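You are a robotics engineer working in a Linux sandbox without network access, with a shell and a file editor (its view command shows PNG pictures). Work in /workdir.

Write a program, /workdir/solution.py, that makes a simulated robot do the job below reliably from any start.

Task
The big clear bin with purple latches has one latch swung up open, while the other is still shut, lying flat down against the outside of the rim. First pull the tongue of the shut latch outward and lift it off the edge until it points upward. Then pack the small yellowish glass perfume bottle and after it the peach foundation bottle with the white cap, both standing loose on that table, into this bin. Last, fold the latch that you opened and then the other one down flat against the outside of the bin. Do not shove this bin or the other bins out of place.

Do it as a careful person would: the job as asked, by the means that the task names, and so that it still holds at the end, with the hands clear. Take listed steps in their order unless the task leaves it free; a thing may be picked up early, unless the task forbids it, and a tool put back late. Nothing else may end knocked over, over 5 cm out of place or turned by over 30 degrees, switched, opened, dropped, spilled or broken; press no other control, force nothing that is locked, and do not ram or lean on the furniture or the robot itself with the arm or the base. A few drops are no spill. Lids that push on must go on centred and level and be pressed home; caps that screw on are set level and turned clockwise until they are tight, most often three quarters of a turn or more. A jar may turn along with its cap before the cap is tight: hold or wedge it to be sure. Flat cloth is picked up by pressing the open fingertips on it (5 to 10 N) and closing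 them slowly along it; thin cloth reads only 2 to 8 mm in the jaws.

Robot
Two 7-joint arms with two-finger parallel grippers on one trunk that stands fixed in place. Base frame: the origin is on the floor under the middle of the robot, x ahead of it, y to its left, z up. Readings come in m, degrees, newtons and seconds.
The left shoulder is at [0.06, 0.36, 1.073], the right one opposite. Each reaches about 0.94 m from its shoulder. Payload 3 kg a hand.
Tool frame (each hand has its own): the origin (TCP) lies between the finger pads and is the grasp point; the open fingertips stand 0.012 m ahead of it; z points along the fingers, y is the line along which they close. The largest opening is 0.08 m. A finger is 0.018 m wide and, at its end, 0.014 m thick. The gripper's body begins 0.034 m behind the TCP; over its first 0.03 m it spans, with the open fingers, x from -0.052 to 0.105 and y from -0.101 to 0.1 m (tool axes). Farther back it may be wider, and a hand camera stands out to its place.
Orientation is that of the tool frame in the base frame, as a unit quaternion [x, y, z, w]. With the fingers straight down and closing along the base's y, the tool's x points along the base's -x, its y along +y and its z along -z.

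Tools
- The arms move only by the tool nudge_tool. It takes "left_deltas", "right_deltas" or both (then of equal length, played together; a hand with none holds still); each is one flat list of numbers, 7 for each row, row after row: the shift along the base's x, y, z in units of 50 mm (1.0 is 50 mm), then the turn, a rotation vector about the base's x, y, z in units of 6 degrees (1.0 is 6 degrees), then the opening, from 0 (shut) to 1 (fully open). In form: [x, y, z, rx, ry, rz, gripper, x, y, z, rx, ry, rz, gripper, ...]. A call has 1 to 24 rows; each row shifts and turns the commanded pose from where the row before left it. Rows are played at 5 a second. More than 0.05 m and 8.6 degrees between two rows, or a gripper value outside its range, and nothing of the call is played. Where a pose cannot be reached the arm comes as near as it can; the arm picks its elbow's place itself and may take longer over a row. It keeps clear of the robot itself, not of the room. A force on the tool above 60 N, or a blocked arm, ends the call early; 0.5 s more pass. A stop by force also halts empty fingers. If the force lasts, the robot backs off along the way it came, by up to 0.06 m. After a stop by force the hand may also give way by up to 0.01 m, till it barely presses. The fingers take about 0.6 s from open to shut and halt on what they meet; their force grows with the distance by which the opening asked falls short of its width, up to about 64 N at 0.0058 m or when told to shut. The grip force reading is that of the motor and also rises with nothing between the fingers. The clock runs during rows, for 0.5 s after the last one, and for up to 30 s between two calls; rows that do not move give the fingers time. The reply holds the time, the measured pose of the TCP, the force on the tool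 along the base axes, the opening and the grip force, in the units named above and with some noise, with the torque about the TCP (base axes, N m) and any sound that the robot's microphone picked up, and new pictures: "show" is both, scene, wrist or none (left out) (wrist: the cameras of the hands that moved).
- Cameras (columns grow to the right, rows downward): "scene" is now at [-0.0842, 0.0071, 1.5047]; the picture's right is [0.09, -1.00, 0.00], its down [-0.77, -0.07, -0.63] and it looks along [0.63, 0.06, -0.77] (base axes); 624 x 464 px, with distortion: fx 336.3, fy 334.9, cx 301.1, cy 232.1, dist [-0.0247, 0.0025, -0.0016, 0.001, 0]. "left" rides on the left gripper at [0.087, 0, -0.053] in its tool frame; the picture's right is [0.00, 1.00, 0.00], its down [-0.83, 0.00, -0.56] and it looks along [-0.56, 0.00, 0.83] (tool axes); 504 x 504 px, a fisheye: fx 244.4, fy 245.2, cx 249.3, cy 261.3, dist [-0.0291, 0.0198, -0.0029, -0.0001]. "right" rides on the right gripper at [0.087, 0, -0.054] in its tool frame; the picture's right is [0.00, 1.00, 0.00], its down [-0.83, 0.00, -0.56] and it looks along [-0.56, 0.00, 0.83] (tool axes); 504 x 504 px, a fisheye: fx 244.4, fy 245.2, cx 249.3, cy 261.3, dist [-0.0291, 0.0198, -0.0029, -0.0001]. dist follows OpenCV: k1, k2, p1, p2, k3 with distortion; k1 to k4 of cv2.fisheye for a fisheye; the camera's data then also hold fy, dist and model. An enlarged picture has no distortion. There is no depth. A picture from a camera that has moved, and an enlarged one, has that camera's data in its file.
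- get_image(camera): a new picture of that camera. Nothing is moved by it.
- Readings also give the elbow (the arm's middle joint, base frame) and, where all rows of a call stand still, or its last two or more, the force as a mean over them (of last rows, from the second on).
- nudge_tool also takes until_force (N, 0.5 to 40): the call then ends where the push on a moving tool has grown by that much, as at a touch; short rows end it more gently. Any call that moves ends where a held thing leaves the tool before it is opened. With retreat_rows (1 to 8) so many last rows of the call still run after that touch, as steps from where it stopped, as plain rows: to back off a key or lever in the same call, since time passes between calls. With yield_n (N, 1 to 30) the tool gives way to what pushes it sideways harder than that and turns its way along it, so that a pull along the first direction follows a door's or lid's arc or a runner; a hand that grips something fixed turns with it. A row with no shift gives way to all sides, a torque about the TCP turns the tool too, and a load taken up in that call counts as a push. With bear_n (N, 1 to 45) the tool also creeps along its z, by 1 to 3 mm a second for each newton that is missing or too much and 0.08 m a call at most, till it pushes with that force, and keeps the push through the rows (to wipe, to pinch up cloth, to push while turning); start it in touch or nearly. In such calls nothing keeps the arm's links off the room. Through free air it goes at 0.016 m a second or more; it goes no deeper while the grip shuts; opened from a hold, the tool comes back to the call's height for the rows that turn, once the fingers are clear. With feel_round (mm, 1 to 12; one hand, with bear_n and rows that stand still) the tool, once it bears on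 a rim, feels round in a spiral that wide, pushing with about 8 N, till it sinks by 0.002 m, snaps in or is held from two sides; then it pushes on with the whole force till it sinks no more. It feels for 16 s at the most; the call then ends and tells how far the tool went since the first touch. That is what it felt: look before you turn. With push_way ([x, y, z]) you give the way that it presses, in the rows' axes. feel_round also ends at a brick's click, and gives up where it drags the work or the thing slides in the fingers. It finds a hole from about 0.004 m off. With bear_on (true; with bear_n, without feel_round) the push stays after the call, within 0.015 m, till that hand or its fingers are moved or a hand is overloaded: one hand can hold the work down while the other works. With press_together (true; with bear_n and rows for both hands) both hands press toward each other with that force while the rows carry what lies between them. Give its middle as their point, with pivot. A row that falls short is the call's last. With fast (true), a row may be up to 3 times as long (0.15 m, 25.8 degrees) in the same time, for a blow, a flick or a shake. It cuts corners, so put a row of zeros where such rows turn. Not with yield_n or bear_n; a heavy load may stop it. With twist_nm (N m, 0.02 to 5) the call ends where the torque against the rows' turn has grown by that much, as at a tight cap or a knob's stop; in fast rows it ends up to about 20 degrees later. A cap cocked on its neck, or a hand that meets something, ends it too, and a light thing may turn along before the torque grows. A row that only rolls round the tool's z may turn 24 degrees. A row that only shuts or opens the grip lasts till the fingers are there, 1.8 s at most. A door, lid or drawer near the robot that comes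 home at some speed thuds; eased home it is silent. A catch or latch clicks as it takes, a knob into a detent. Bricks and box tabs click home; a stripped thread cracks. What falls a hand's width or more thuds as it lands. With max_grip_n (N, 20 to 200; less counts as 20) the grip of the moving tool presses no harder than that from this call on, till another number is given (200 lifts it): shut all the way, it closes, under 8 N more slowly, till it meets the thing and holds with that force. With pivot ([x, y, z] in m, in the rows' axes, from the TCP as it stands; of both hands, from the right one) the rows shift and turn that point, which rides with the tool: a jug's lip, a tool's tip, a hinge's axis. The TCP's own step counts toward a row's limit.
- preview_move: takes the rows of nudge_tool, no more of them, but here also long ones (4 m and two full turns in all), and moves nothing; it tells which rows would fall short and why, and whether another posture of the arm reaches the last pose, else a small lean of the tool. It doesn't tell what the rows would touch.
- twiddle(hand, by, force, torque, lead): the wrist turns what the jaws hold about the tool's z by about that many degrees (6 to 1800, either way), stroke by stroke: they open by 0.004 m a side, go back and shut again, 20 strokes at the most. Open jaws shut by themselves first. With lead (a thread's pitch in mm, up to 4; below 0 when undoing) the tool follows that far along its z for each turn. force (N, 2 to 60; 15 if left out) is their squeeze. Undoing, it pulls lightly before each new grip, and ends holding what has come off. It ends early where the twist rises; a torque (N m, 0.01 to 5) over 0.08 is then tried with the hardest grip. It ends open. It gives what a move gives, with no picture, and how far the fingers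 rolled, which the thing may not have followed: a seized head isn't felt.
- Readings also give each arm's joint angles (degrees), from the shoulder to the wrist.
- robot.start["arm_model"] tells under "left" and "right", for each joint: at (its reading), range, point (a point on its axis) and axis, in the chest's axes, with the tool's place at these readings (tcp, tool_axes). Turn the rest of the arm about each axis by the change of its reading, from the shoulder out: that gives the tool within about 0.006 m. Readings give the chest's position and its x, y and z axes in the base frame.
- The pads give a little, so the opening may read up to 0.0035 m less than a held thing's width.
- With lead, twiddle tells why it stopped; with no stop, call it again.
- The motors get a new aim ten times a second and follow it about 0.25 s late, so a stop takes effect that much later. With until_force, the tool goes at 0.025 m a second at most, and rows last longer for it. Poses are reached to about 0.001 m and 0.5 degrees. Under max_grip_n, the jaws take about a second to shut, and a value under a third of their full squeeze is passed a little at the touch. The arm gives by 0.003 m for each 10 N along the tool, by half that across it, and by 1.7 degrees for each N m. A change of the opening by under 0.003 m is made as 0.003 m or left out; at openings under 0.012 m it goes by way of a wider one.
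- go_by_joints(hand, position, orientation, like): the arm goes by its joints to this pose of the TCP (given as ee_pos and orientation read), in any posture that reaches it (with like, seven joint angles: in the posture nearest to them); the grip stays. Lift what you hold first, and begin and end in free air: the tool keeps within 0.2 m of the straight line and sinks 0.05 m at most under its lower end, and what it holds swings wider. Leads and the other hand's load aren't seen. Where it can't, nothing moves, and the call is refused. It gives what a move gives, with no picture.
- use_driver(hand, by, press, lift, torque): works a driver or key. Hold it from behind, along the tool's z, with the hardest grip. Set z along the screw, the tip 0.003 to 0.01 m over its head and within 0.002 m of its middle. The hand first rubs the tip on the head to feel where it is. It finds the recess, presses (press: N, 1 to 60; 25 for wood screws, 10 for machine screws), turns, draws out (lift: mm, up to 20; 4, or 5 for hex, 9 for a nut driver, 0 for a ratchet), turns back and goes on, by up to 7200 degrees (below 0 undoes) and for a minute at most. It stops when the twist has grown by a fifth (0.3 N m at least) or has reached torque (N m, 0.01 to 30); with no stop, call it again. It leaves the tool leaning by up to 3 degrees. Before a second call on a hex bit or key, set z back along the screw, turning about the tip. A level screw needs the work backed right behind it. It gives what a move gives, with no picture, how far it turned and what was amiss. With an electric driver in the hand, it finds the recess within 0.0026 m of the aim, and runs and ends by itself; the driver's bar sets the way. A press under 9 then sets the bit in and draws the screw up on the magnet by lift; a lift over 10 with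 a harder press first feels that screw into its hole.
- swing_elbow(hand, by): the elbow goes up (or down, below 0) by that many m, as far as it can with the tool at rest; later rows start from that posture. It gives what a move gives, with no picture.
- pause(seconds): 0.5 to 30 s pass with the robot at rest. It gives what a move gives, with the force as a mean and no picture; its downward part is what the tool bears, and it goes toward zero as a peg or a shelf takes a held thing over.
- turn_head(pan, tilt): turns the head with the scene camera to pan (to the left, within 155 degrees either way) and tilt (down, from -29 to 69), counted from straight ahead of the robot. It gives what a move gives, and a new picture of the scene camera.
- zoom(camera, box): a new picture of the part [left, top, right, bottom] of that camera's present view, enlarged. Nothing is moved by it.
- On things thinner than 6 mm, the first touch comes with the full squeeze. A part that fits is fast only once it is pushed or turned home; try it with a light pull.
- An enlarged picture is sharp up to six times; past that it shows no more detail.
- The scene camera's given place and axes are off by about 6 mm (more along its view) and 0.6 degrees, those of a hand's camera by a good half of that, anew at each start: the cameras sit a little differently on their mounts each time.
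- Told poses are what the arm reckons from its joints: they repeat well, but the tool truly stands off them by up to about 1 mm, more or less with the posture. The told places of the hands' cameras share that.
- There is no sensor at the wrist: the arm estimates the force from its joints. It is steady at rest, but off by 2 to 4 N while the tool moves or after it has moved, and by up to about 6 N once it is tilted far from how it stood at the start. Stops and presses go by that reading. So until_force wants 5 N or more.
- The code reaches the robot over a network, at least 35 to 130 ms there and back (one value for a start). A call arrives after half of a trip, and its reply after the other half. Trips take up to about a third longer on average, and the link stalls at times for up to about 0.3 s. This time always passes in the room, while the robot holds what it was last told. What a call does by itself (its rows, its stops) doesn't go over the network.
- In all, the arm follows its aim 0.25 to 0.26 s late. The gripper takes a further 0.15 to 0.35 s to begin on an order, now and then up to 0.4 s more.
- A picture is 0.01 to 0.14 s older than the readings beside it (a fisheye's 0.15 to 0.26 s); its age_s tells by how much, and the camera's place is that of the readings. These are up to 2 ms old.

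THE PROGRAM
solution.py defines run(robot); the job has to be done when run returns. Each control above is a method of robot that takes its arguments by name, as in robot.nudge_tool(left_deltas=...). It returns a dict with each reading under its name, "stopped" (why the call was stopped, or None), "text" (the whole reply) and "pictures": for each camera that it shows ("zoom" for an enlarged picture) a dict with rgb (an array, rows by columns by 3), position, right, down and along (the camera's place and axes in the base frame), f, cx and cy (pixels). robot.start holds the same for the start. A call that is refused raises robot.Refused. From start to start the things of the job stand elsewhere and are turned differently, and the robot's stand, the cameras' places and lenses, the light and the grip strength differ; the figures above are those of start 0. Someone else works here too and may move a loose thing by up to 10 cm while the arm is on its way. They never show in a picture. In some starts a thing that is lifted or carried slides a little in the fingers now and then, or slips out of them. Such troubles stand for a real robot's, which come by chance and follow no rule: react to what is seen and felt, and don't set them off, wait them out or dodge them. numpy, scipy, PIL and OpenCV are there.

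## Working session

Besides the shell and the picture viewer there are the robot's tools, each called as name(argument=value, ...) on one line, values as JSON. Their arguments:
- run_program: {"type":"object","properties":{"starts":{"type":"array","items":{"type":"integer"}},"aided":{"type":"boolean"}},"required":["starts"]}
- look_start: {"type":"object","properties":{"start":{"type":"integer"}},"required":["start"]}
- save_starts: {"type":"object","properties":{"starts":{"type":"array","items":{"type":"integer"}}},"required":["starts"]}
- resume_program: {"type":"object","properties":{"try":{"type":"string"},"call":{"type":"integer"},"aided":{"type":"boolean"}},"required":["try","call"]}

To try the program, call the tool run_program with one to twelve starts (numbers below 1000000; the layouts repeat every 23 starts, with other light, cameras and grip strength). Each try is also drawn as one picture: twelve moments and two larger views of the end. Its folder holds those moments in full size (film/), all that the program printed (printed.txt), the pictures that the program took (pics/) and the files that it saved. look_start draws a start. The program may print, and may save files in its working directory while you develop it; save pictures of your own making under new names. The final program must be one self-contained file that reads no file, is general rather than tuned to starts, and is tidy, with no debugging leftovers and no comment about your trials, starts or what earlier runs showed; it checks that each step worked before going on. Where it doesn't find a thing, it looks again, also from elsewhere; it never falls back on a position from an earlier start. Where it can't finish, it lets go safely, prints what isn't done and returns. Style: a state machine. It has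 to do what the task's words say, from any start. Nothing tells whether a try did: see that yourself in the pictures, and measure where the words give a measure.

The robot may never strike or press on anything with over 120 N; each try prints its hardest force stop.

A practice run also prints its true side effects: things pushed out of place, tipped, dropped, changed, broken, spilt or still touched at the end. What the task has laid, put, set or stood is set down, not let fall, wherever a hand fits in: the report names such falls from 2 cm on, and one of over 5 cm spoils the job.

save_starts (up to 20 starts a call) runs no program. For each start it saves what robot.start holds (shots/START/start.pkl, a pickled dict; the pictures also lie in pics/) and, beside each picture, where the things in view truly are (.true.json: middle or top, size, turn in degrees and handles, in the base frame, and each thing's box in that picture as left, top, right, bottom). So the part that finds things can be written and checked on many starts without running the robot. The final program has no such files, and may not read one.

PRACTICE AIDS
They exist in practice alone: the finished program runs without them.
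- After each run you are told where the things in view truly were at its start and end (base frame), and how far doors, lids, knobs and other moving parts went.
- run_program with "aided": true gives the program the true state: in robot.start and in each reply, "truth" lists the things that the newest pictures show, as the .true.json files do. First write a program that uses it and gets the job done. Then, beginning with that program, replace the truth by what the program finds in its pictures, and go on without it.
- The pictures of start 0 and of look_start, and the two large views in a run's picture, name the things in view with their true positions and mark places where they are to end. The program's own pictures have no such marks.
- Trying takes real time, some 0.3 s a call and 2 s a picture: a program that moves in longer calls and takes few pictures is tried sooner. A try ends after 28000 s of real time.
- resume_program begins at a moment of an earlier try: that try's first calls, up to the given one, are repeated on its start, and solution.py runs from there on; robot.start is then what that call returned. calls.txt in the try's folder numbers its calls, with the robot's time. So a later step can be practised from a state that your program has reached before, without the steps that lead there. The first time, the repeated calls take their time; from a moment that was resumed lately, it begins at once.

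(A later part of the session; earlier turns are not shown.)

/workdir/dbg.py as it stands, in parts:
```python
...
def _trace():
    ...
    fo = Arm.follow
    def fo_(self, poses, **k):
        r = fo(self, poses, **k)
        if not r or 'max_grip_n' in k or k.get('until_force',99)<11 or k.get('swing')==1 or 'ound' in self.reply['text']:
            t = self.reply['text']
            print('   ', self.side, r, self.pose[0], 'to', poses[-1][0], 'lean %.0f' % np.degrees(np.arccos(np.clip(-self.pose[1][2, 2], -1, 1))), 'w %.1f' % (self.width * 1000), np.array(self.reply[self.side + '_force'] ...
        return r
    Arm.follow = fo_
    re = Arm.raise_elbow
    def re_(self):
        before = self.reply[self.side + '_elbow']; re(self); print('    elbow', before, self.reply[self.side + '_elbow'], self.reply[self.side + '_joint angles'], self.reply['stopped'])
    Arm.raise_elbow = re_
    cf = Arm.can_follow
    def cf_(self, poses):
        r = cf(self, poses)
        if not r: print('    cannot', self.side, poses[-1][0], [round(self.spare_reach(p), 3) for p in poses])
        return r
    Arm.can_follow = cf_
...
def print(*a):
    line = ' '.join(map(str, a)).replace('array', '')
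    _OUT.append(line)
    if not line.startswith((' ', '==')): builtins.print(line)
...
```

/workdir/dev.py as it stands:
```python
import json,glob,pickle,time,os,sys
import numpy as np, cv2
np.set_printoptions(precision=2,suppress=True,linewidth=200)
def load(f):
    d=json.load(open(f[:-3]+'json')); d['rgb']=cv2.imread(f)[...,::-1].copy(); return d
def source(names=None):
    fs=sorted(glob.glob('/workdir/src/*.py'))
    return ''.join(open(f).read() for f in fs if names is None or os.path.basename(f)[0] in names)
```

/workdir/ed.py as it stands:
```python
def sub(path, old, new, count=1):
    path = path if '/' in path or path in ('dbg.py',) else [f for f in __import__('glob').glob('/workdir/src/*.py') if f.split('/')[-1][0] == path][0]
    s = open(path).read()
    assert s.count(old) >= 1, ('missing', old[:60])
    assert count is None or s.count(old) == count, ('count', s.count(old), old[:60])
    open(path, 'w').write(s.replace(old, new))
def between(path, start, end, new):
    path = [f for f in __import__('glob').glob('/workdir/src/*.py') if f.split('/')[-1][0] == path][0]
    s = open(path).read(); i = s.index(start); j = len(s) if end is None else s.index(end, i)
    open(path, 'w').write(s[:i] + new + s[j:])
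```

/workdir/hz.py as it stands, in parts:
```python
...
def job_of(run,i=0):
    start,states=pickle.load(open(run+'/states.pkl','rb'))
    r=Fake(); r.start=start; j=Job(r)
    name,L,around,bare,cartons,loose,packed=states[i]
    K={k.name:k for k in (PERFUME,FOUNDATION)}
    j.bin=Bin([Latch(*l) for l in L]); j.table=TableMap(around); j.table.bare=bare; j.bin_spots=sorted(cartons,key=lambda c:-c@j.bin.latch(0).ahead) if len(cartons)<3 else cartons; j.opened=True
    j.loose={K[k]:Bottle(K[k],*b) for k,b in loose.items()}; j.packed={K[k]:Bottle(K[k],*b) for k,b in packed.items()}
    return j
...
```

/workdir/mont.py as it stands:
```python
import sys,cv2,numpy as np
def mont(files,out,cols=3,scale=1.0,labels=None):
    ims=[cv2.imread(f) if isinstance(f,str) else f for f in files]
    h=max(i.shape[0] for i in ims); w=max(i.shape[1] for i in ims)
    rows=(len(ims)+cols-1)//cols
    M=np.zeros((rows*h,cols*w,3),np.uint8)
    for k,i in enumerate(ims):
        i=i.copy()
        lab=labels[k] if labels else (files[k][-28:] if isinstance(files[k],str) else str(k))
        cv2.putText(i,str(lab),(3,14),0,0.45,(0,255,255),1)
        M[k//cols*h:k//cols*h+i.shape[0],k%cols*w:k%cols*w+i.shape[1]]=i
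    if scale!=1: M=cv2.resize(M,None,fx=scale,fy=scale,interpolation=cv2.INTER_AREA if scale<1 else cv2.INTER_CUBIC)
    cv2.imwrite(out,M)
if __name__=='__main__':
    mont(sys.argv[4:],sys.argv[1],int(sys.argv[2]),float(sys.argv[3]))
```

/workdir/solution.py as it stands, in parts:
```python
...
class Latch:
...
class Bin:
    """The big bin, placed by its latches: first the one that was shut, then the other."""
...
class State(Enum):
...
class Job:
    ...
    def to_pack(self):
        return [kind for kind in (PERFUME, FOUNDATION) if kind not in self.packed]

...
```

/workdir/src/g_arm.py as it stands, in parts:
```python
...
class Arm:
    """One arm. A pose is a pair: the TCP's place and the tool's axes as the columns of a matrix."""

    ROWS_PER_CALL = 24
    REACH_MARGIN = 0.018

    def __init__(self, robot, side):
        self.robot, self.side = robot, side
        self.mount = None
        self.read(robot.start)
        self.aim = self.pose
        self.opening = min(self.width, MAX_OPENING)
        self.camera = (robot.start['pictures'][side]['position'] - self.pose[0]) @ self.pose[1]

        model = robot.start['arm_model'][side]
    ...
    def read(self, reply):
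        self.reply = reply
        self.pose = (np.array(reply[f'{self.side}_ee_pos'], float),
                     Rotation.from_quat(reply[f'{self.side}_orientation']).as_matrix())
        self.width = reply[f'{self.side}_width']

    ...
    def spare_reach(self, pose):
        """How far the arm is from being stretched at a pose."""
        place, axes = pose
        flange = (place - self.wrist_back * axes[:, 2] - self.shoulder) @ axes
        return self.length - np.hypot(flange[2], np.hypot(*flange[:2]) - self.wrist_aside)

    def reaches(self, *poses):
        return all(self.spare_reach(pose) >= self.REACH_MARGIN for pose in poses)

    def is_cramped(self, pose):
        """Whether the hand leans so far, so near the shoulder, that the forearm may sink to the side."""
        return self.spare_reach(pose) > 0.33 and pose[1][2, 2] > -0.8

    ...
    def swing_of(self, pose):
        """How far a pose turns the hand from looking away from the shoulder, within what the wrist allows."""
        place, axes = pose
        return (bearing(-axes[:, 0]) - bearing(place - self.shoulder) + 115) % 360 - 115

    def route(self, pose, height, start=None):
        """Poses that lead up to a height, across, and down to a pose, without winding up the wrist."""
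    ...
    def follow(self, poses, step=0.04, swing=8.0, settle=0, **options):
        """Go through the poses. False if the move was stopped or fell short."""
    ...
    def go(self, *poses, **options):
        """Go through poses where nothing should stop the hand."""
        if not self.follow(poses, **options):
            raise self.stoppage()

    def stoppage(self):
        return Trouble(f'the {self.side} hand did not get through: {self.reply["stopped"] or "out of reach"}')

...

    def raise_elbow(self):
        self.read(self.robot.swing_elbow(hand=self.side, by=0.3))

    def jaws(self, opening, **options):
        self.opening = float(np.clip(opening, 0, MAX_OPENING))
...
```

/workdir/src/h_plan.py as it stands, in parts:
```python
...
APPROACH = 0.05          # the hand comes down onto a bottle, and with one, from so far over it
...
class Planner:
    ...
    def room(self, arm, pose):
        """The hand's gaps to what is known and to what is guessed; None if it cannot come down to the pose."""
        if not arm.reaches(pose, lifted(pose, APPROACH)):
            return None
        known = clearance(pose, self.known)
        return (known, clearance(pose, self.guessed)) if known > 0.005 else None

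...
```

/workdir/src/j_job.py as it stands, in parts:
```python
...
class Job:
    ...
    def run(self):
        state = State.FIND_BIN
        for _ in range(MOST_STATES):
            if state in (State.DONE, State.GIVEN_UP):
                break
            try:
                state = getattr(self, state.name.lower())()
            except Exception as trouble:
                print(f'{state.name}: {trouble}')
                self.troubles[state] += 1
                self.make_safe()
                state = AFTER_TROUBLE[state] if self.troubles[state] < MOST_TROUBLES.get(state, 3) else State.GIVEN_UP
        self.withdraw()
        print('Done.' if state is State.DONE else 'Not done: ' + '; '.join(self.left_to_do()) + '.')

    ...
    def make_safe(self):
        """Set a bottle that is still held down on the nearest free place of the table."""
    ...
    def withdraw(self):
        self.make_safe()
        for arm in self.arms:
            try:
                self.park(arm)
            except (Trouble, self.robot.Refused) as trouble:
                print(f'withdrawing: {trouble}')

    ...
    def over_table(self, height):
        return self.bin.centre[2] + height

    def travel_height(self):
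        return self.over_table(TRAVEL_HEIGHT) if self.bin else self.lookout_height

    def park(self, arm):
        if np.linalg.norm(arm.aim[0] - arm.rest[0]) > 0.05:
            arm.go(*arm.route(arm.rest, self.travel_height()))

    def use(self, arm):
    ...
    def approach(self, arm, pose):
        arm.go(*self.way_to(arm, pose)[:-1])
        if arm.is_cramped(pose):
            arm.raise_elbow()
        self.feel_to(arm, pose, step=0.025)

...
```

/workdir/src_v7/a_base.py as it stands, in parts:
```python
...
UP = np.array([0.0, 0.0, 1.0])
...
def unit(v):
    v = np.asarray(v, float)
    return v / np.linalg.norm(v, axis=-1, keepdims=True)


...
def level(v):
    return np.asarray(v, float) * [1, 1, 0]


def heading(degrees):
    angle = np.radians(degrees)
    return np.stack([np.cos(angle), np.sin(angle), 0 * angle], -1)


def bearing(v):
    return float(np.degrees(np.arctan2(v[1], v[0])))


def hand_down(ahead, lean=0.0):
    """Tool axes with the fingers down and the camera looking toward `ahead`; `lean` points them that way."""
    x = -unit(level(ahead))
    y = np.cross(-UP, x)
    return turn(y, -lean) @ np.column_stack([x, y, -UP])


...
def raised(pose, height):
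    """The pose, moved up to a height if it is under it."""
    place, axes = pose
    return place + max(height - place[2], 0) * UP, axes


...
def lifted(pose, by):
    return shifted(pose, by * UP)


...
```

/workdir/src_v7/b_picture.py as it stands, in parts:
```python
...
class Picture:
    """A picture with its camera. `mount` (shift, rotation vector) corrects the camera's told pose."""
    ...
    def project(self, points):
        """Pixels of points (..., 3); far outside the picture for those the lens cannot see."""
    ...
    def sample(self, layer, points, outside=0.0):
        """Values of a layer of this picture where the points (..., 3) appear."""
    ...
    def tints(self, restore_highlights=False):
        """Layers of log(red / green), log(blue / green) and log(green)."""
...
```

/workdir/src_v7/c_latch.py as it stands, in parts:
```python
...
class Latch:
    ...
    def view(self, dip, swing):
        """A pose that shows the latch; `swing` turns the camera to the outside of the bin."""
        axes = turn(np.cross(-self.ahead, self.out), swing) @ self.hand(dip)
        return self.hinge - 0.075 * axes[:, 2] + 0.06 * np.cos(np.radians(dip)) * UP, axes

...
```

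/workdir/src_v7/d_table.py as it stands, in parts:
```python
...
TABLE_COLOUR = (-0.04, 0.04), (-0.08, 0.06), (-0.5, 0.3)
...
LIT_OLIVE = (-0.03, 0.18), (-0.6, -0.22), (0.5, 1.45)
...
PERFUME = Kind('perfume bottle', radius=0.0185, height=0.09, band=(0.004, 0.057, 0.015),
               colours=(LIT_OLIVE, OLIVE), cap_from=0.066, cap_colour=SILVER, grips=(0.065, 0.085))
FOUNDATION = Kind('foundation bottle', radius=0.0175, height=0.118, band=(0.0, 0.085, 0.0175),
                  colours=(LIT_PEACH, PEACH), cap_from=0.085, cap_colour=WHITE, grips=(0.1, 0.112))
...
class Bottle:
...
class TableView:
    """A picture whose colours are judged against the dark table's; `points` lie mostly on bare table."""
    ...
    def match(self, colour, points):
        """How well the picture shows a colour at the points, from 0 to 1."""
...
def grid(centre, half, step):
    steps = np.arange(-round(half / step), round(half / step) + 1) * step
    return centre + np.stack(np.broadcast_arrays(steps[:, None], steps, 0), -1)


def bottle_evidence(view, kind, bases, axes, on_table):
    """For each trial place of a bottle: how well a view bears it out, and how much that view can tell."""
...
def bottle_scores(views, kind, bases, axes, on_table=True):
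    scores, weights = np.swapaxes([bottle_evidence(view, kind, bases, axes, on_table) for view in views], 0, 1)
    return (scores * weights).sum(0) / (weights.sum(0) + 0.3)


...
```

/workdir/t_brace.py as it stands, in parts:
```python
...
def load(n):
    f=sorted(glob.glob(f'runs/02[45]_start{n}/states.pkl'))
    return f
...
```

View /workdir/runs/055_start500068/film.png

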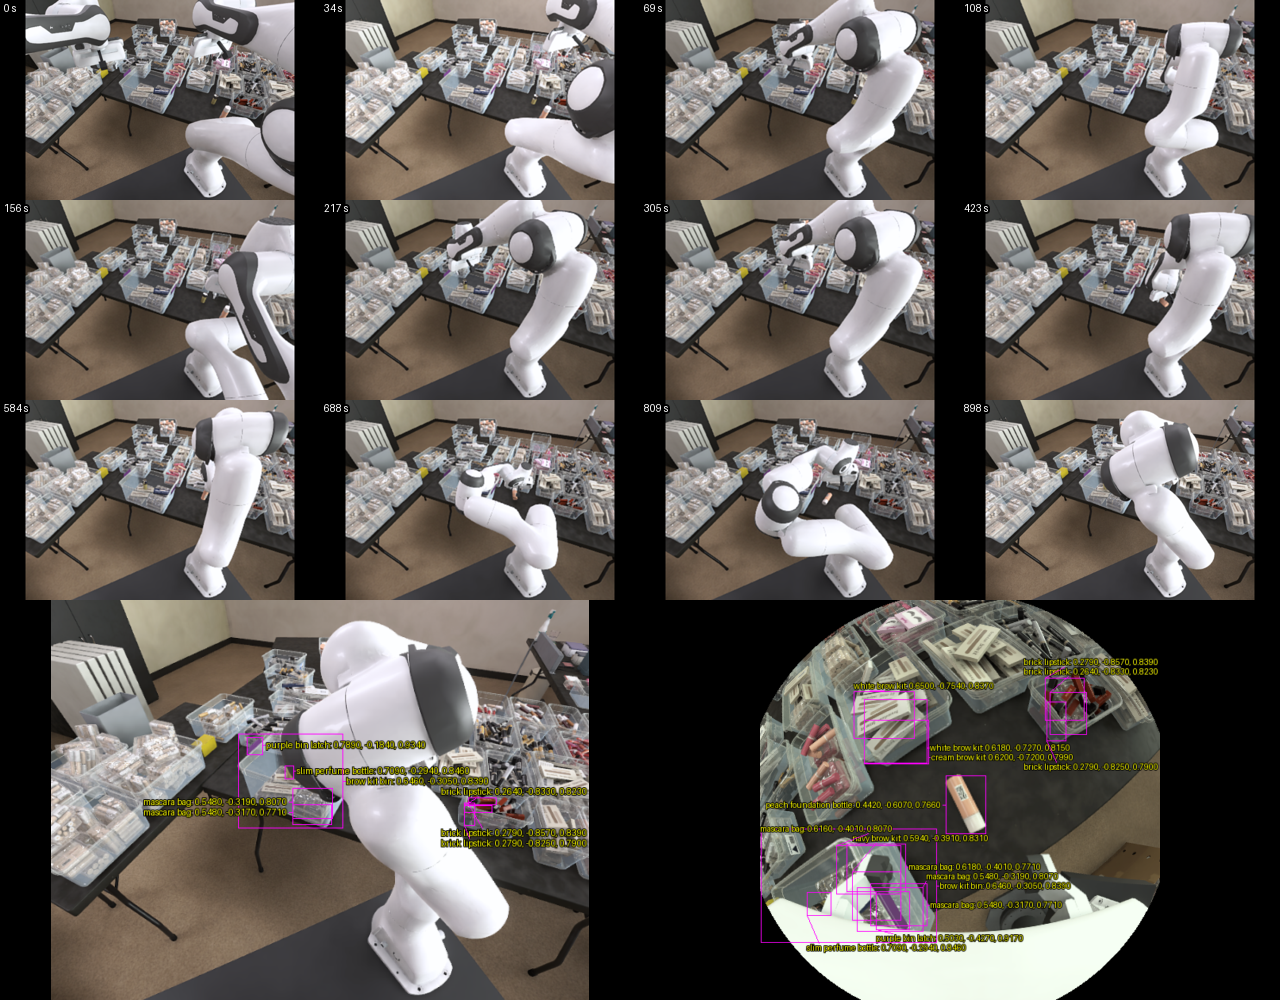

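```bash
cd /workdir && sed -n '/^def find_bottle/,/^def [a-z_]*carton/p' src/d_table.py | head -70; sed -n '/^class TableView/,/^class TableMap/p' src/d_table.py | head -75; python3 - <<'E'
from hz import *
L=pickle.load(open('runs/055_start2302/log.pkl','rb'))
ims=[]
for e in L:
    if e[1].startswith('perf') and 0.18<e[6]<0.3 and len(e[2])==3:
        for d,m,png in e[2]:
            d=dict(d); d['rgb']=cv2.imdecode(png,1); P=Picture(d,m); px=P.project(np.array([[0.556,-0.553,0.794]]))
            px=np.array(px[0] if isinstance(px,tuple) else px).reshape(-1)[:2].astype(int)
            ims.append(cv2.resize(d['rgb'][max(px[1]-50,0):px[1]+50,max(px[0]-50,0):px[0]+50,::-1],(300,300),interpolation=cv2.INTER_CUBIC))
        break
cv2.imwrite('v/a.png',np.hstack(ims))
E
```

```text
def find_bottle(views, kind, places, on_table=True, standing=(True, False)):
    """The bottle of a kind, standing or lying at one of the places, and how sure that is (up to 1)."""
    low, high, _ = kind.band
    middle = (low + high) / 2

    def poses(trials, upright):
        """Bases and axes for rows of x, y and bearing."""
        feet = np.column_stack([trials[:, :2], np.full(len(trials), places[0, 2])])
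        if upright:
            return feet, np.tile(UP, (len(trials), 1))
        axes = heading(trials[:, 2])
        return feet + kind.radius * UP - middle * axes, axes

    def best(trials, upright):
        scores = bottle_scores(views, kind, *poses(trials, upright), on_table)
        return trials[np.argmax(scores)], scores.max()

    found, sure = None, 0.0
    for upright in standing:
        middles = places + (middle if upright else kind.radius) * UP
        likely = sum(view.match(kind.colours[upright], middles) for view in views)
        if on_table:
            ring = middles[:, None] + 0.035 * heading(np.arange(0, 360, 45))
            near = likely > 0.3
            likely[near] *= 0.2 + sum(view.match(TABLE_COLOUR, ring[near]).mean(1) for view in views)
        picked = places[np.argsort(-likely)[:1500 if upright else 300]]
        bearings = [0] if upright else range(0, 360, 15)
        trial, score = best(np.array([(*place[:2], b) for place in picked for b in bearings]), upright)
        for step in (0.002, 0.0007):
            shifts = grid(np.zeros(3), 3 * step, step).reshape(-1, 3)
            spins = [0] if upright else np.arange(-3, 4) * step * 1500
            trial, score = best(np.vstack([trial + shifts + spin * UP for spin in spins]), upright)
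        if score > sure + (0 if upright else 0.05):
            (base,), (axis,) = poses(trial[None], upright)
            found, sure = Bottle(kind, base, axis), score
    return found, sure


class TableMap:
    """Where the table has been seen to be bare."""

    CELL = 0.01

    def __init__(self, around):
        self.around = around
        self.cells = grid(around, 1.0, self.CELL)
        self.bare = np.zeros(self.cells.shape[:2], np.uint8)

    def view(self, picture):
        known = self.cells[self.room() > 0.03]
        return TableView(picture, known if len(known) > 100 else grid(self.around, 0.25, self.CELL).reshape(-1, 3))

    def add(self, view):
        bare = (view.match(TABLE_COLOUR, self.cells) > 0.6).astype(np.uint8)
        self.bare |= cv2.morphologyEx(bare, cv2.MORPH_OPEN, np.ones((4, 4)))

    def at(self, layer, points):
        """Values of a layer of this map under the points (..., 3)."""
        index = np.round((points - self.cells[0, 0])[..., :2] / self.CELL).astype(int).clip(0, len(layer) - 1)
        return layer[index[..., 0], index[..., 1]]

    def clutter(self):
        """Cells that belong to anything wider than a bottle, or lie off the table."""
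        wide = cv2.morphologyEx(1 - self.bare, cv2.MORPH_OPEN, np.ones((7, 7)))
        return 1 - max(blobs(wide == 0, 100), key=np.sum, default=wide == 0).astype(np.uint8)

    def room(self):
        """For each cell, how far the bare table extends around it; below 0, how far off the bare table is."""
        clutter = self.clutter()
        inside, outside = (cv2.distanceTransform(mask, cv2.DIST_L2, 5) for mask in (1 - clutter, clutter))
class TableView:
    """A picture whose colours are judged against the dark table's; `points` lie mostly on bare table."""

    def __init__(self, picture, points):
        self.picture = picture
        self.sample = picture.sample
        self.usable = picture.unobstructed()
        tints = picture.tints(restore_highlights=True)
        points = points[self.sample(self.usable, points) > 0.99]
        seen = np.column_stack([self.sample(tints[..., i], points) for i in range(3)])
        if len(seen) < 30:
            seen = tints[self.usable > 0]
        dark = np.sort(seen[:, 2])[len(seen) // 5]
        self.tints = tints - np.median(seen[np.abs(seen[:, 2] - dark) < 0.25], axis=0)
        self.layers = {}

    def match(self, colour, points):
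        """How well the picture shows a colour at the points, from 0 to 1."""
        if colour not in self.layers:
            low, high = np.transpose(colour)
            fits = np.minimum(self.tints - low, high - self.tints) / COLOUR_SLACK + 1
            self.layers[colour] = np.clip(fits, 0, 1).min(2) * self.usable
        return self.sample(self.layers[colour], points)


def grid(centre, half, step):
    steps = np.arange(-round(half / step), round(half / step) + 1) * step
    return centre + np.stack(np.broadcast_arrays(steps[:, None], steps, 0), -1)


def bottle_evidence(view, kind, bases, axes, on_table):
    """For each trial place of a bottle: how well a view bears it out, and how much that view can tell."""
    low, high, radius = kind.band
    upright = bool(axes[0, 2] > 0.5)
    sight = view.picture.eye - (bases + axes * (low + high) / 2)
    distance = np.linalg.norm(sight, axis=1)
    blur = 0.001 + 0.006 * np.median(distance)
    side = np.cross(axes, unit(sight)) + 1e-9
    slant = np.linalg.norm(side, axis=1)
    frame = np.stack([axes, unit(side), np.cross(unit(side), axes)], 1)
    stretch = 1 / np.maximum(slant, 0.25)[:, None]
    slope = (unit(sight) * axes).sum(1)[:, None] * stretch

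    def share(colour, part, fractions, offsets):
        """Mean match over points along a part of the bottle's outline, at offsets from its middle line."""
        fractions, offsets = np.reshape(fractions, (-1, 1, 1)), np.array(offsets)
        depth = np.sqrt(np.maximum(radius ** 2 - offsets ** 2, 0))
        first = low + np.minimum(2 * depth * slope, 0)
        last = np.clip(high + 2 * depth * slope, high, kind.cap_from)
        margin = blur * stretch
        start, stop = {'band': (first + margin, last - margin),
                       'past': (first - margin, last + margin),
                       'cap': (kind.cap_from, kind.height),
                       'top': (kind.height, kind.height)}[part]
        if part == 'top':
            depth = depth * (1 - 2 * fractions)
        local = np.stack(np.broadcast_arrays(start + fractions * (stop - start), offsets, depth), -1)
        return view.match(colour, bases[:, None] + local @ frame).mean((0, 2))

    along = np.linspace(0, 1, 6)
    middle = (-radius / 2, 0, radius / 2)
    flanks = [sign * (radius + blur + np.array([0, 0.006])) for sign in (-1, 1)]
    colour = kind.colours[upright]
    inside = share(colour, 'band', along, (0.0025 - radius, *middle, radius - 0.0025))
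    beside = np.maximum(*(share(colour, 'band', along, flank) for flank in flanks))
    past = share(colour, 'past', (0, 1), middle)
    cap = share(kind.cap_colour, 'top' if upright else 'cap', (0.2, 0.5, 0.8), middle)
    score = (inside - 0.8 * beside - 0.35 * past) * (0.55 + 0.45 * cap)
    if on_table:
        bare = np.maximum(*(share(TABLE_COLOUR, 'band', along[:3], 1.4 * flank) for flank in flanks))
        score *= 0.4 + 0.6 * bare
    ends = bases[:, None] + np.array([[low], [high]]) * axes[:, None]
    weight = view.sample(view.usable, ends).min(1) * np.clip(2.5 * slant - 0.4, 0, 1) / distance
    return score, weight
```

View /workdir/v/a.png

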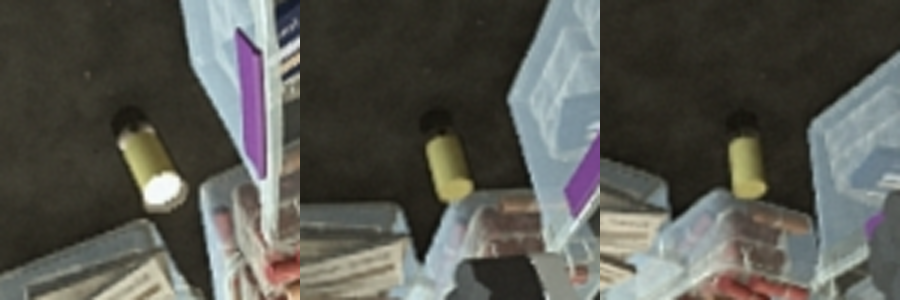

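```bash
cd /workdir && sed -n '1,/^class TableView/p' src/d_table.py | head -60; sed -n '/^def bottle_scores/,/^def find_bottle/p' src/d_table.py; export OMP_NUM_THREADS=1; python3 - <<'E'
from hz import *
import glob,re
# stand-up grasps seen so far: spare reach and whether the forearm met anything
rows=[]
for f in sorted(glob.glob('runs/*/trace.txt')):
    T=open(f).read().split('\n')
    try: j=job_of(f[:-10],0)
    except Exception: continue
    last=None
    for i,l in enumerate(T):
        m=re.match(r'   find \w+ 3 \(0, \(\[(.*?)\]',l)
        if m: last=np.array(eval(m.group(1)))
        m=re.match(r'    (\w+) (\w+) \[(.*?)\] to \[(.*?)\] lean 4[456] w (60|59)',l)
        if m and last is not None and 'find' in T[i-1]+T[i-2] and ' 3 (0' in T[i-1]+T[i-2]:
            p=np.array(m.group(4).split(),float); arm=j.arms[m.group(1)=='right']; way=unit(level(p-last))
            pose=(p,hand_down(way,-45)); rows.append((round(arm.spare_reach(pose),3),round(arm.spare_reach(raised(pose,j.over_table(.26))),3),int(arm.swing_of(pose)),'forearm' in ' '.join(T[i:i+4]),f[5:-10]))
for r in sorted(rows)[::-1][:22]: print(*r)
print(len(rows))
E
```

```text
# ---------------------------------------------------------------- finding the bottles and free places

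# Colours: ranges of log(red / green), log(blue / green) and log(green), against the table's.
TABLE_COLOUR = (-0.04, 0.04), (-0.08, 0.06), (-0.5, 0.3)
OLIVE = (-0.03, 0.18), (-0.6, -0.25), (0.0, 0.85)
LIT_OLIVE = (-0.03, 0.18), (-0.6, -0.22), (0.5, 1.45)
PEACH = (0.17, 0.42), (-0.25, -0.01), (0.2, 1.3)
LIT_PEACH = (0.14, 0.44), (-0.25, -0.01), (0.6, 1.55)
WHITE = (-0.14, 0.08), (-0.07, 0.22), (0.9, 3.0)
SILVER = (-0.09, 0.1), (-0.08, 0.2), (0.45, 3.0)
COLOUR_SLACK = 0.08, 0.08, 0.2


@dataclass(frozen=True)
class Kind:
    """What a bottle looks like. Heights count from its base."""
    name: str
    radius: float
    height: float
    band: tuple          # the coloured part: from, to, radius
    colours: tuple       # of that part: lying, when it faces the light, and standing
    cap_from: float
    cap_colour: tuple
    grips: tuple         # where to hold it: safely, and at a pinch


PERFUME = Kind('perfume bottle', radius=0.0185, height=0.09, band=(0.004, 0.057, 0.015),
               colours=(LIT_OLIVE, OLIVE), cap_from=0.066, cap_colour=SILVER, grips=(0.065, 0.085))
FOUNDATION = Kind('foundation bottle', radius=0.0175, height=0.118, band=(0.0, 0.085, 0.0175),
                  colours=(LIT_PEACH, PEACH), cap_from=0.085, cap_colour=WHITE, grips=(0.1, 0.112))


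@dataclass
class Bottle:
    kind: Kind
    base: np.ndarray
    axis: np.ndarray

    @property
    def standing(self):
        return bool(self.axis[2] > 0.5)

    @property
    def middle(self):
        return self.base + self.axis * self.kind.height / 2


class TableView:
def bottle_scores(views, kind, bases, axes, on_table=True):
    scores, weights = np.swapaxes([bottle_evidence(view, kind, bases, axes, on_table) for view in views], 0, 1)
    return (scores * weights).sum(0) / (weights.sum(0) + 0.3)


def find_bottle(views, kind, places, on_table=True, standing=(True, False)):
0.483 0.521 148 True 055_start500068
0.483 0.519 146 False 052_start500068
0.477 0.516 149 False 055_start4602
0.476 0.513 147 True 055_start4602
0.466 0.501 148 False 055_start500068
0.45 0.489 153 False 055_start500068
0.441 0.439 -98 False 033_start2302
0.438 0.454 127 False 055_start500068
0.435 0.469 149 True 052_start500068
0.414 0.455 160 False 055_start4602
0.408 0.44 150 False 055_start4602
0.327 0.317 -65 False 052_start500068
0.235 0.265 151 False 030_start33
0.222 0.244 146 False 029_start38
0.219 0.239 130 False 029_start33
0.206 0.23 155 False 027_start43
0.203 0.228 158 False 027_start43
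0.2 0.225 153 False 030_start42
0.2 0.222 149 False 029_start45
0.169 0.18 117 False 029_start38
0.157 0.171 133 False 040_start6912
0.126 0.137 114 False 040_start6917
28
```

```bash
cd /workdir && export OMP_NUM_THREADS=1 && python3 - <<'E'
from ed import *
sub('g', '''    def raise_elbow(self):
        self.read(self.robot.swing_elbow(hand=self.side, by=0.3))

''', '''    def untangle(self):
        """Go to rest by the joints, in the posture that the arm began with."""
        place, axes = self.rest
        self.read(self.robot.go_by_joints(hand=self.side, position=place.tolist(),
                                          orientation=Rotation.from_matrix(axes).as_quat().tolist(),
                                          like=self.robot.start[f'{self.side}_joint angles']))
        self.aim = self.pose

''')
sub('g', '''that the forearm may sink to the side."""
        return self.spare_reach(pose) > 0.33''', '''that the elbow must give way to the side."""
        return self.spare_reach(pose) > self.MOST_FOLDED''')
sub('g', '''    REACH_MARGIN = 0.018
''', '''    REACH_MARGIN = 0.018
    MOST_FOLDED = 0.38
''')
sub('j', '''        if arm.is_cramped(pose):
            arm.raise_elbow()
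''', '')
sub('h', '''        if not arm.reaches(pose, lifted(pose, APPROACH)):''', '''        if not arm.reaches(pose, lifted(pose, APPROACH)) or arm.is_cramped(pose):''')
sub('dbg.py', '''    re = Arm.raise_elbow
''', '''    re = Arm.untangle
''')
sub('dbg.py', 'Arm.raise_elbow = re_', 'Arm.untangle = re_')
E
cat > t_l2.py <<'E'
import sys
from t_mc import *
import t_mc
Arm.MOST_FOLDED=float(sys.argv[3])
with mp.Pool(2) as P: R=P.map(one,[2+23*k for k in range(12)],1)
print(sys.argv[3],sum(r[0] for r in R),len(R)); print('\n'.join(r[2][r[2].find('xy'):][:200] for r in R[:4]))
E
for m in 0.33 0.38 0.42; do python3 t_l2.py lie 0.3 $m; done
```

```text
0.33 12 12
xy [ 0.52 -0.49] 1s RAKEr b33 a35 g30 | C!R a65 l45 r0 s-95 g15/9 h20>145 | R a65 l0 r0 s0 g30/30 h64>bin0
xy [ 0.36 -0.71] 10s R_ a100 l0 r0 s88 g30/25 h19>325 | C!R a100 l45 r-0 s90 g9/27 h19>173 | R a100 l0 r0 s0 g30/30 h99>bin0
xy [ 0.45 -0.54] 4s R_ a65 l-20 r-0 s211 g26/30 h20>304 | C!R a65 l45 r-0 s90 g9/27 h20>145 | R a65 l0 r0 s0 g30/30 h64>bin0
xy [ 0.47 -0.5 ] 5s R_ a59 l20 r0 s88 g7/27 h19>327 | C!R a100 l45 r0 s84 g5/10 h19>173 | R a100 l0 r0 s0 g30/30 h99>bin0
0.38 12 12
xy [ 0.52 -0.49] 1s RAKEr b33 a0 g30 | C!R a65 l45 r0 s-104 g30/30 h20>141 | R a65 l0 r0 s0 g30/30 h64>bin0
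xy [ 0.36 -0.71] 5s R_ a59 l0 r0 s-87 g30/16 h19>249 | C!R a100 l45 r-0 s180 g30/30 h19>169 | R a100 l0 r0 s0 g30/30 h99>bin0
xy [ 0.45 -0.54] 2s R_ a65 l-20 r-0 s211 g26/30 h20>304 | R a65 l45 r-0 s90 g9/27 h20>141 | R a65 l0 r0 s0 g30/30 h64>bin0
xy [ 0.47 -0.5 ] 4s R_ a59 l20 r0 s88 g7/27 h19>329 | R a100 l45 r-0 s84 g7/30 h19>169 | R a100 l0 r0 s0 g30/30 h99>bin0
0.42 12 12
xy [ 0.52 -0.49] 1s RAKEr b33 a0 g30 | R a65 l45 r0 s-104 g30/30 h20>169 | R a65 l0 r0 s0 g30/30 h64>bin0
xy [ 0.36 -0.71] 1s R_ a59 l0 r0 s-87 g30/16 h19>169 | C!R a100 l45 r-0 s180 g30/30 h19>169 | R a100 l0 r0 s0 g30/30 h99>bin0
xy [ 0.45 -0.54] 1s R_ a65 l-20 r-0 s211 g26/30 h20>189 | C!R a65 l45 r-0 s150 g9/30 h20>169 | R a65 l0 r0 s0 g30/30 h64>bin0
xy [ 0.47 -0.5 ] 1s R_ a59 l20 r0 s88 g7/27 h19>169 | C!R a100 l45 r-0 s180 g30/30 h19>169 | R a100 l0 r0 s0 g30/30 h99>bin0
```

```bash
cd /workdir && export OMP_NUM_THREADS=1 && python3 - <<'E'
from ed import *
sub('g', 'MOST_FOLDED = 0.38', 'MOST_FOLDED = 0.4')
sub('g', '''    def untangle(self):''', '''    def is_tangled(self):
        key = f'{self.side}_joint angles'
        return np.abs(np.subtract(self.reply[key], self.robot.start[key])).max() > 80

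    def untangle(self):''')
sub('j', '''        if np.linalg.norm(arm.aim[0] - arm.rest[0]) > 0.05:
            arm.go(*arm.route(arm.rest, self.travel_height()))
''', '''        if np.linalg.norm(arm.aim[0] - arm.rest[0]) < 0.05:
            return
        arrived = arm.follow(arm.route(arm.rest, self.travel_height()))
        if arm.is_tangled() and arm.pose[0][2] > self.travel_height() - 0.02:
            arm.untangle()
        elif not arrived:
            raise arm.stoppage()
''')
sub('j', '''                self.make_safe()
                state =''', '''                self.withdraw()
                state =''')
sub('d', '''    grips: tuple         # where to hold it: safely, and at a pinch
''', '''    grips: tuple         # where to hold it: safely, and at a pinch

    def on_its_cap(self):
        """What it looks like upside down, as it may stand after a fall."""
        low, high, radius = self.band
        return replace(self, band=(self.height - high, self.height - low, radius),
                       cap_from=self.height, cap_colour=self.colours[0])
''')
between('d', 'def find_bottle(', 'class TableMap', '''def fit_bottle(views, kind, places, on_table, upright):
    """The base and axis that suit the views best, for a bottle standing or else lying, and their score."""
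    middle = np.mean(kind.band[:2])

    def poses(trials):
        """Bases and axes for rows of x, y and bearing."""
        feet = np.column_stack([trials[:, :2], np.full(len(trials), places[0, 2])])
        if upright:
            return feet, np.tile(UP, (len(trials), 1))
        axes = heading(trials[:, 2])
        return feet + kind.radius * UP - middle * axes, axes

    def best(trials):
        scores = bottle_scores(views, kind, *poses(trials), on_table)
        return trials[np.argmax(scores)], scores.max()

    middles = places + (middle if upright else kind.radius) * UP
    likely = sum(view.match(kind.colours[upright], middles) for view in views)
    if on_table:
        ring = middles[:, None] + 0.035 * heading(np.arange(0, 360, 45))
        near = likely > 0.3
        likely[near] *= 0.2 + sum(view.match(TABLE_COLOUR, ring[near]).mean(1) for view in views)
    picked = places[np.argsort(-likely)[:1500 if upright else 300]]
    bearings = [0] if upright else range(0, 360, 15)
    trial, score = best(np.array([(*place[:2], b) for place in picked for b in bearings]))
    for step in (0.002, 0.0007):
        shifts = grid(np.zeros(3), 3 * step, step).reshape(-1, 3)
        spins = [0] if upright else np.arange(-3, 4) * step * 1500
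        trial, score = best(np.vstack([trial + shifts + spin * UP for spin in spins]))
    (base,), (axis,) = poses(trial[None])
    return base, axis, score


def find_bottle(views, kind, places, on_table=True, standing=(True, False)):
    """The bottle of a kind, standing or lying at one of the places, and how sure that is (up to 1)."""
    found, sure = None, 0.0
    for upright in standing:
        base, axis, score = fit_bottle(views, kind, places, on_table, upright)
        if score > sure + (0 if upright else 0.05):
            found, sure = Bottle(kind, base, axis), score
    if sure < 0.5 and len(views) > 1:
        base, axis, score = fit_bottle(views, kind.on_its_cap(), places, on_table, True)
        if score > sure + 0.15:
            found, sure = Bottle(kind, base, axis), score
    return found, sure


''')
E
cat > t_cap.py <<'E'
from hz import *
import glob, multiprocessing as mp
K={k.name:k for k in (PERFUME,FOUNDATION)}
def one(f):
    out=[]
    try: L=pickle.load(open(f,'rb'))
    except Exception: return out
    for e in L:
        if len(e)<8 or len(e[2])<2: continue
        _,name,datas,ends,on_table,b,sure,known=e
        views=[]
        for d,m,png in datas:
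            d=dict(d); d['rgb']=cv2.imdecode(png,1); views.append(TableView(Picture(d,m),known.astype(float)))
        T=[t for d,_,_ in datas for t in d['truth'] if name in t['name']]
        if sure>0.5 and np.random.rand()>0.1: continue
        c=(ends[0]+ends[1])/2; half=min(abs(ends[1]-ends[0])[0]/2,0.6)
        base,ax,sc=fit_bottle(views,K[name].on_its_cap(),grid(c,half,0.005).reshape(-1,3),on_table,True)
        err=np.linalg.norm(base+ax*K[name].height/2-T[0]['centre'])*1000 if T else -1
        out.append((round(sc-sure,2),round(sc,2),round(sure,2),int(err),name[:4],on_table,f[5:-8]))
    return out
with mp.Pool(2) as P: R=sum(P.map(one,sorted(glob.glob('runs/05[2-5]*/log.pkl')+glob.glob('runs/03[3-9]*/log.pkl')),1),[])
print(len(R))
for r in sorted([r for r in R if r[1]>0.28 and r[0]>0.05])[::-1][:25]: print(*r)
E
timeout 570 python3 t_cap.py
```

```text
173
0.25 0.42 0.17 -1 foun False 033_start2309
0.25 0.37 0.11 -1 foun False 033_start2301
0.24 0.44 0.2 46 foun False 052_start253014
0.24 0.33 0.09 72 perf False 055_start2302
0.22 0.29 0.06 94 perf False 055_start2302
0.21 0.31 0.1 72 perf False 055_start2302
0.21 0.3 0.09 94 perf False 055_start2302
0.2 0.29 0.09 -1 foun False 033_start2300
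0.18 0.36 0.19 -1 foun False 033_start2308
0.18 0.36 0.18 -1 foun False 033_start2304
0.18 0.34 0.16 47 foun False 052_start500068
0.16 0.36 0.2 46 foun False 054_start500068
0.15 0.37 0.22 -1 foun False 033_start2303
0.15 0.35 0.19 -1 foun False 033_start2311
0.14 0.31 0.17 -1 foun False 033_start2307
0.13 0.36 0.23 -1 perf False 033_start2311
0.13 0.32 0.19 -1 perf False 033_start2308
0.12 0.33 0.2 -1 perf False 033_start2302
0.11 0.33 0.22 -1 perf False 033_start2307
0.11 0.33 0.21 -1 perf False 033_start2306
0.11 0.29 0.18 47 foun False 055_start4602
0.1 0.34 0.24 -1 perf False 033_start2300
0.1 0.31 0.22 -1 perf False 033_start2303
0.09 0.33 0.24 -1 perf False 033_start2309
0.08 0.34 0.26 46 perf False 054_start500068
```

```bash
cd /workdir && export OMP_NUM_THREADS=1 && cat > t_cap2.py <<'E'
from hz import *
L=pickle.load(open('runs/055_start2302/log.pkl','rb'))
for e in L:
    _,name,datas,ends,on_table,b,sure,known=e
    if not name.startswith('perf') or not on_table or len(datas)<2 or not 0.15<sure<0.3: continue
    views=[]
    for d,m,png in datas:
        d=dict(d); d['rgb']=cv2.imdecode(png,1); views.append(TableView(Picture(d,m),known.astype(float)))
    pl=grid(np.array([0.55,-0.55,ends[0][2]]),0.1,0.005).reshape(-1,3)
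    for nm,k,up in (('up',PERFUME,True),('lie',PERFUME,False),('cap',PERFUME.on_its_cap(),True),('caplit',replace(PERFUME.on_its_cap(),colours=(LIT_OLIVE,LIT_OLIVE)),True)):
        base,ax,sc=fit_bottle(views,k,pl,True,up); print(nm,np.round(base,3),round(sc,2),[np.round(bottle_evidence(v,k,base[None],ax[None],True)[0][0],2) for v in views])
    for v in views: print([np.round([v.sample(v.tints[...,i],np.array([[0.556,-0.553,z]]))[0] for i in range(3)],2) for z in (0.79,0.81,0.839)])
    print([t for t in datas[0][0]['truth'] if 'perf' in t['name']])
    break
E
python3 t_cap2.py
```

```text
up [ 0.58 -0.56  0.75] 0.2 [np.float64(0.21), np.float64(0.21), np.float64(0.2)]
lie [ 0.6  -0.58  0.77] 0.26 [np.float64(0.28), np.float64(0.39), np.float64(0.14)]
cap [ 0.56 -0.55  0.75] 0.21 [np.float64(0.22), np.float64(0.26), np.float64(0.16)]
caplit [ 0.55 -0.56  0.75] 0.48 [np.float64(0.37), np.float64(0.6), np.float64(0.6)]
[array([ 0.05, -0.37,  0.59]), array([ 0.05, -0.39,  0.63]), array([-0.06,  0.13,  1.76])]
[array([ 0.04, -0.35,  0.65]), array([ 0.02, -0.34,  0.7 ]), array([ 0.02, -0.24,  1.3 ])]
[array([-0.  , -0.29,  0.77]), array([-0.  , -0.3 ,  0.83]), array([ 0.01, -0.28,  1.25])]
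[{'name': 'slim perfume bottle', 'centre': [0.556, -0.553, 0.794], 'size': [0.037, 0.037, 0.09], 'yaw': 3.0, 'tilt': 180, 'foot_top_z': [0.749, 0.839]}]
```

```bash
cd /workdir && export OMP_NUM_THREADS=1 && python3 - <<'E'
from ed import *
sub('d', '''        return replace(self, band=(self.height - high, self.height - low, radius),
                       cap_from=self.height, cap_colour=self.colours[0])
''', '''        lit = self.colours[0]
        return replace(self, band=(self.height - high, self.height - low, radius), colours=(lit, lit),
                       cap_from=self.height, cap_colour=lit)
''')
sub('d', 'if sure < 0.5 and len(views) > 1:', 'if on_table and len(views) > 1 and sure < 0.5:')
E
sed -i 's/if len(e)<8 or len(e\[2\])<2: continue/if len(e)<8 or len(e[2])<2 or not e[4]: continue/; s/np.random.rand()>0.1/np.random.rand()>0.3/; s/r\[1\]>0.28 and r\[0\]>0.05/r[1]>0.2 and r[0]>-0.03/' t_cap.py; timeout 570 python3 t_cap.py; awk '$2>128 && $2<136' runs/055_start2302/calls.txt | tr '\n' ';'
```

```text
68
0.32 0.52 0.19 9 perf True 055_start2302
0.24 0.5 0.26 9 perf True 055_start2302
0.23 0.48 0.26 9 perf True 055_start2302
105 128.5 s nudge_tool;106 130.3 s nudge_tool;107 131.5 s nudge_tool;108 131.6 s preview_move;109 132.4 s nudge_tool;110 135.8 s nudge_tool;111 135.9 s get_image;
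```

```bash
cd /workdir && cat > resume.py <<'E'

def _resume():
    def next_step(self):
        self.opened = True
        return State.FIND_CARTONS if self.to_pack() else State.DONE
    Job.next_step = next_step
    init = Job.__init__
    def init_(self, robot):
        s, states = pickle.load(open(f'/workdir/runs/{FROM}/states.pkl', 'rb'))
        robot.start.setdefault('arm_model', s['arm_model'])
        robot.start['pictures'] = {c: robot.get_image(camera=c)['pictures'][c] for c in ('scene', 'left', 'right')}
        now = dict(robot.start)
        init(self, robot)
        for arm in self.arms:
            arm.read(now); robot.start[arm.side + '_joint angles'] = s[arm.side + '_joint angles']
        self.bin = Bin([Latch(*l) for l in states[-1][1]])
    Job.__init__ = init_
_resume()
E
cat src/*.py dbg.py resume.py > solution.py; echo "FROM='055_start2302'" >> solution.py; grep -n "left the tool" runs/055_start500068/trace.txt | tail -1 | cut -c1-120; grep "== survey" runs/055_start500068/trace.txt | tail -3; tail -90 runs/055_start500068/calls.txt | grep -v preview | tr '\n' ';'
```

```text
175:    right False [ 0.428 -0.571  0.857] to [ 0.326 -0.678  0.9  ] lean 45 w 20.0 [ 1.5 -0.1 -0.4] tq 0.40 g 0 stopped
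== survey_table t=890
== survey_table t=894
== survey_table t=894
662 849.4 s nudge_tool;663 853.0 s nudge_tool;664 853.0 s get_image;666 854.6 s nudge_tool;667 855.8 s nudge_tool;668 855.8 s get_image;670 857.4 s nudge_tool;671 858.5 s nudge_tool;672 858.6 s get_image;675 864.1 s nudge_tool;676 867.2 s swing_elbow;677 876.2 s nudge_tool;678 876.2 s get_image;679 879.5 s nudge_tool;680 882.1 s nudge_tool;681 883.6 s nudge_tool;682 885.0 s nudge_tool;683 886.1 s nudge_tool;684 887.7 s nudge_tool;685 889.4 s nudge_tool;686 890.5 s nudge_tool;688 892.4 s nudge_tool;689 894.4 s nudge_tool;750 897.9 s nudge_tool;
```

resume_program(try="055_start2302", call=107, aided=true)

```text
start 2302: the program ran to its end; ended at 979 s after 603 calls; force stops 0; side effects: none; picture: runs/056_start2302/film.png
truly, at the start (base frame, m): purple bin latch middle [0.502, -0.427, 0.917], turned to 0.0 degrees (shut 0.0, open 180.0); slim perfume bottle middle [0.391, -0.733, 0.794], turned -149.0 degrees; brow kit bin middle [0.645, -0.305, 0.839], turned -50.0 degrees; peach foundation bottle middle [0.252, -0.697, 0.808], turned -75.0 degrees; purple bin latch middle [0.789, -0.184, 0.934], turned to 180.0 degrees (shut 0.0, open 180.0); navy brow kit middle [0.593, -0.391, 0.831], turned 58.0 degrees
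truly, at the end (base frame, m): purple bin latch middle [0.511, -0.424, 0.917], turned to 0.0 degrees (shut 0.0, open 180.0); slim perfume bottle middle [0.709, -0.287, 0.846], turned -92.0 degrees; brow kit bin middle [0.652, -0.3, 0.839], turned -49.0 degrees; peach foundation bottle middle [0.674, -0.229, 0.86], turned -61.0 degrees; purple bin latch middle [0.793, -0.176, 0.934], turned to 180.0 degrees (shut 0.0, open 180.0)
truly, parts that move: purple bin latch turns from 0 (shut) to 180 (open) degrees: 0 at the start, 0 to 0 on the way, 0 at the end; purple bin latch turns from 0 (shut) to 180 (open) degrees: 180 at the start, 180 to 180 on the way, 180 at the end; purple bin latch turns from 0 (shut) to 180 (open) degrees: 0 at the start, 0 to 0 on the way, 0 at the end; purple bin latch turns from 0 (shut) to 180 (open) degrees: 180 at the start, 180 to 180 on the way, 180 at the end; purple bin latch turns from 0 (shut) to 180 (open) degrees: 0 at the start, 0 to 0 on the way, 0 at the end; purple bin latch turns from 0 (shut) to 180 (open) degrees: 180 at the start, 180 to 180 on the way, 180 at the end
PICK: the perfume bottle seems to have moved
STOW: the perfume bottle is not in the fingers
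PICK: the right hand did not get through: out of reach
SET_ASIDE: the perfume bottle is not in the fingers
STOW: the perfume bottle is not in the fingers
PICK: the right hand did not get through: out of reach
Done.
```

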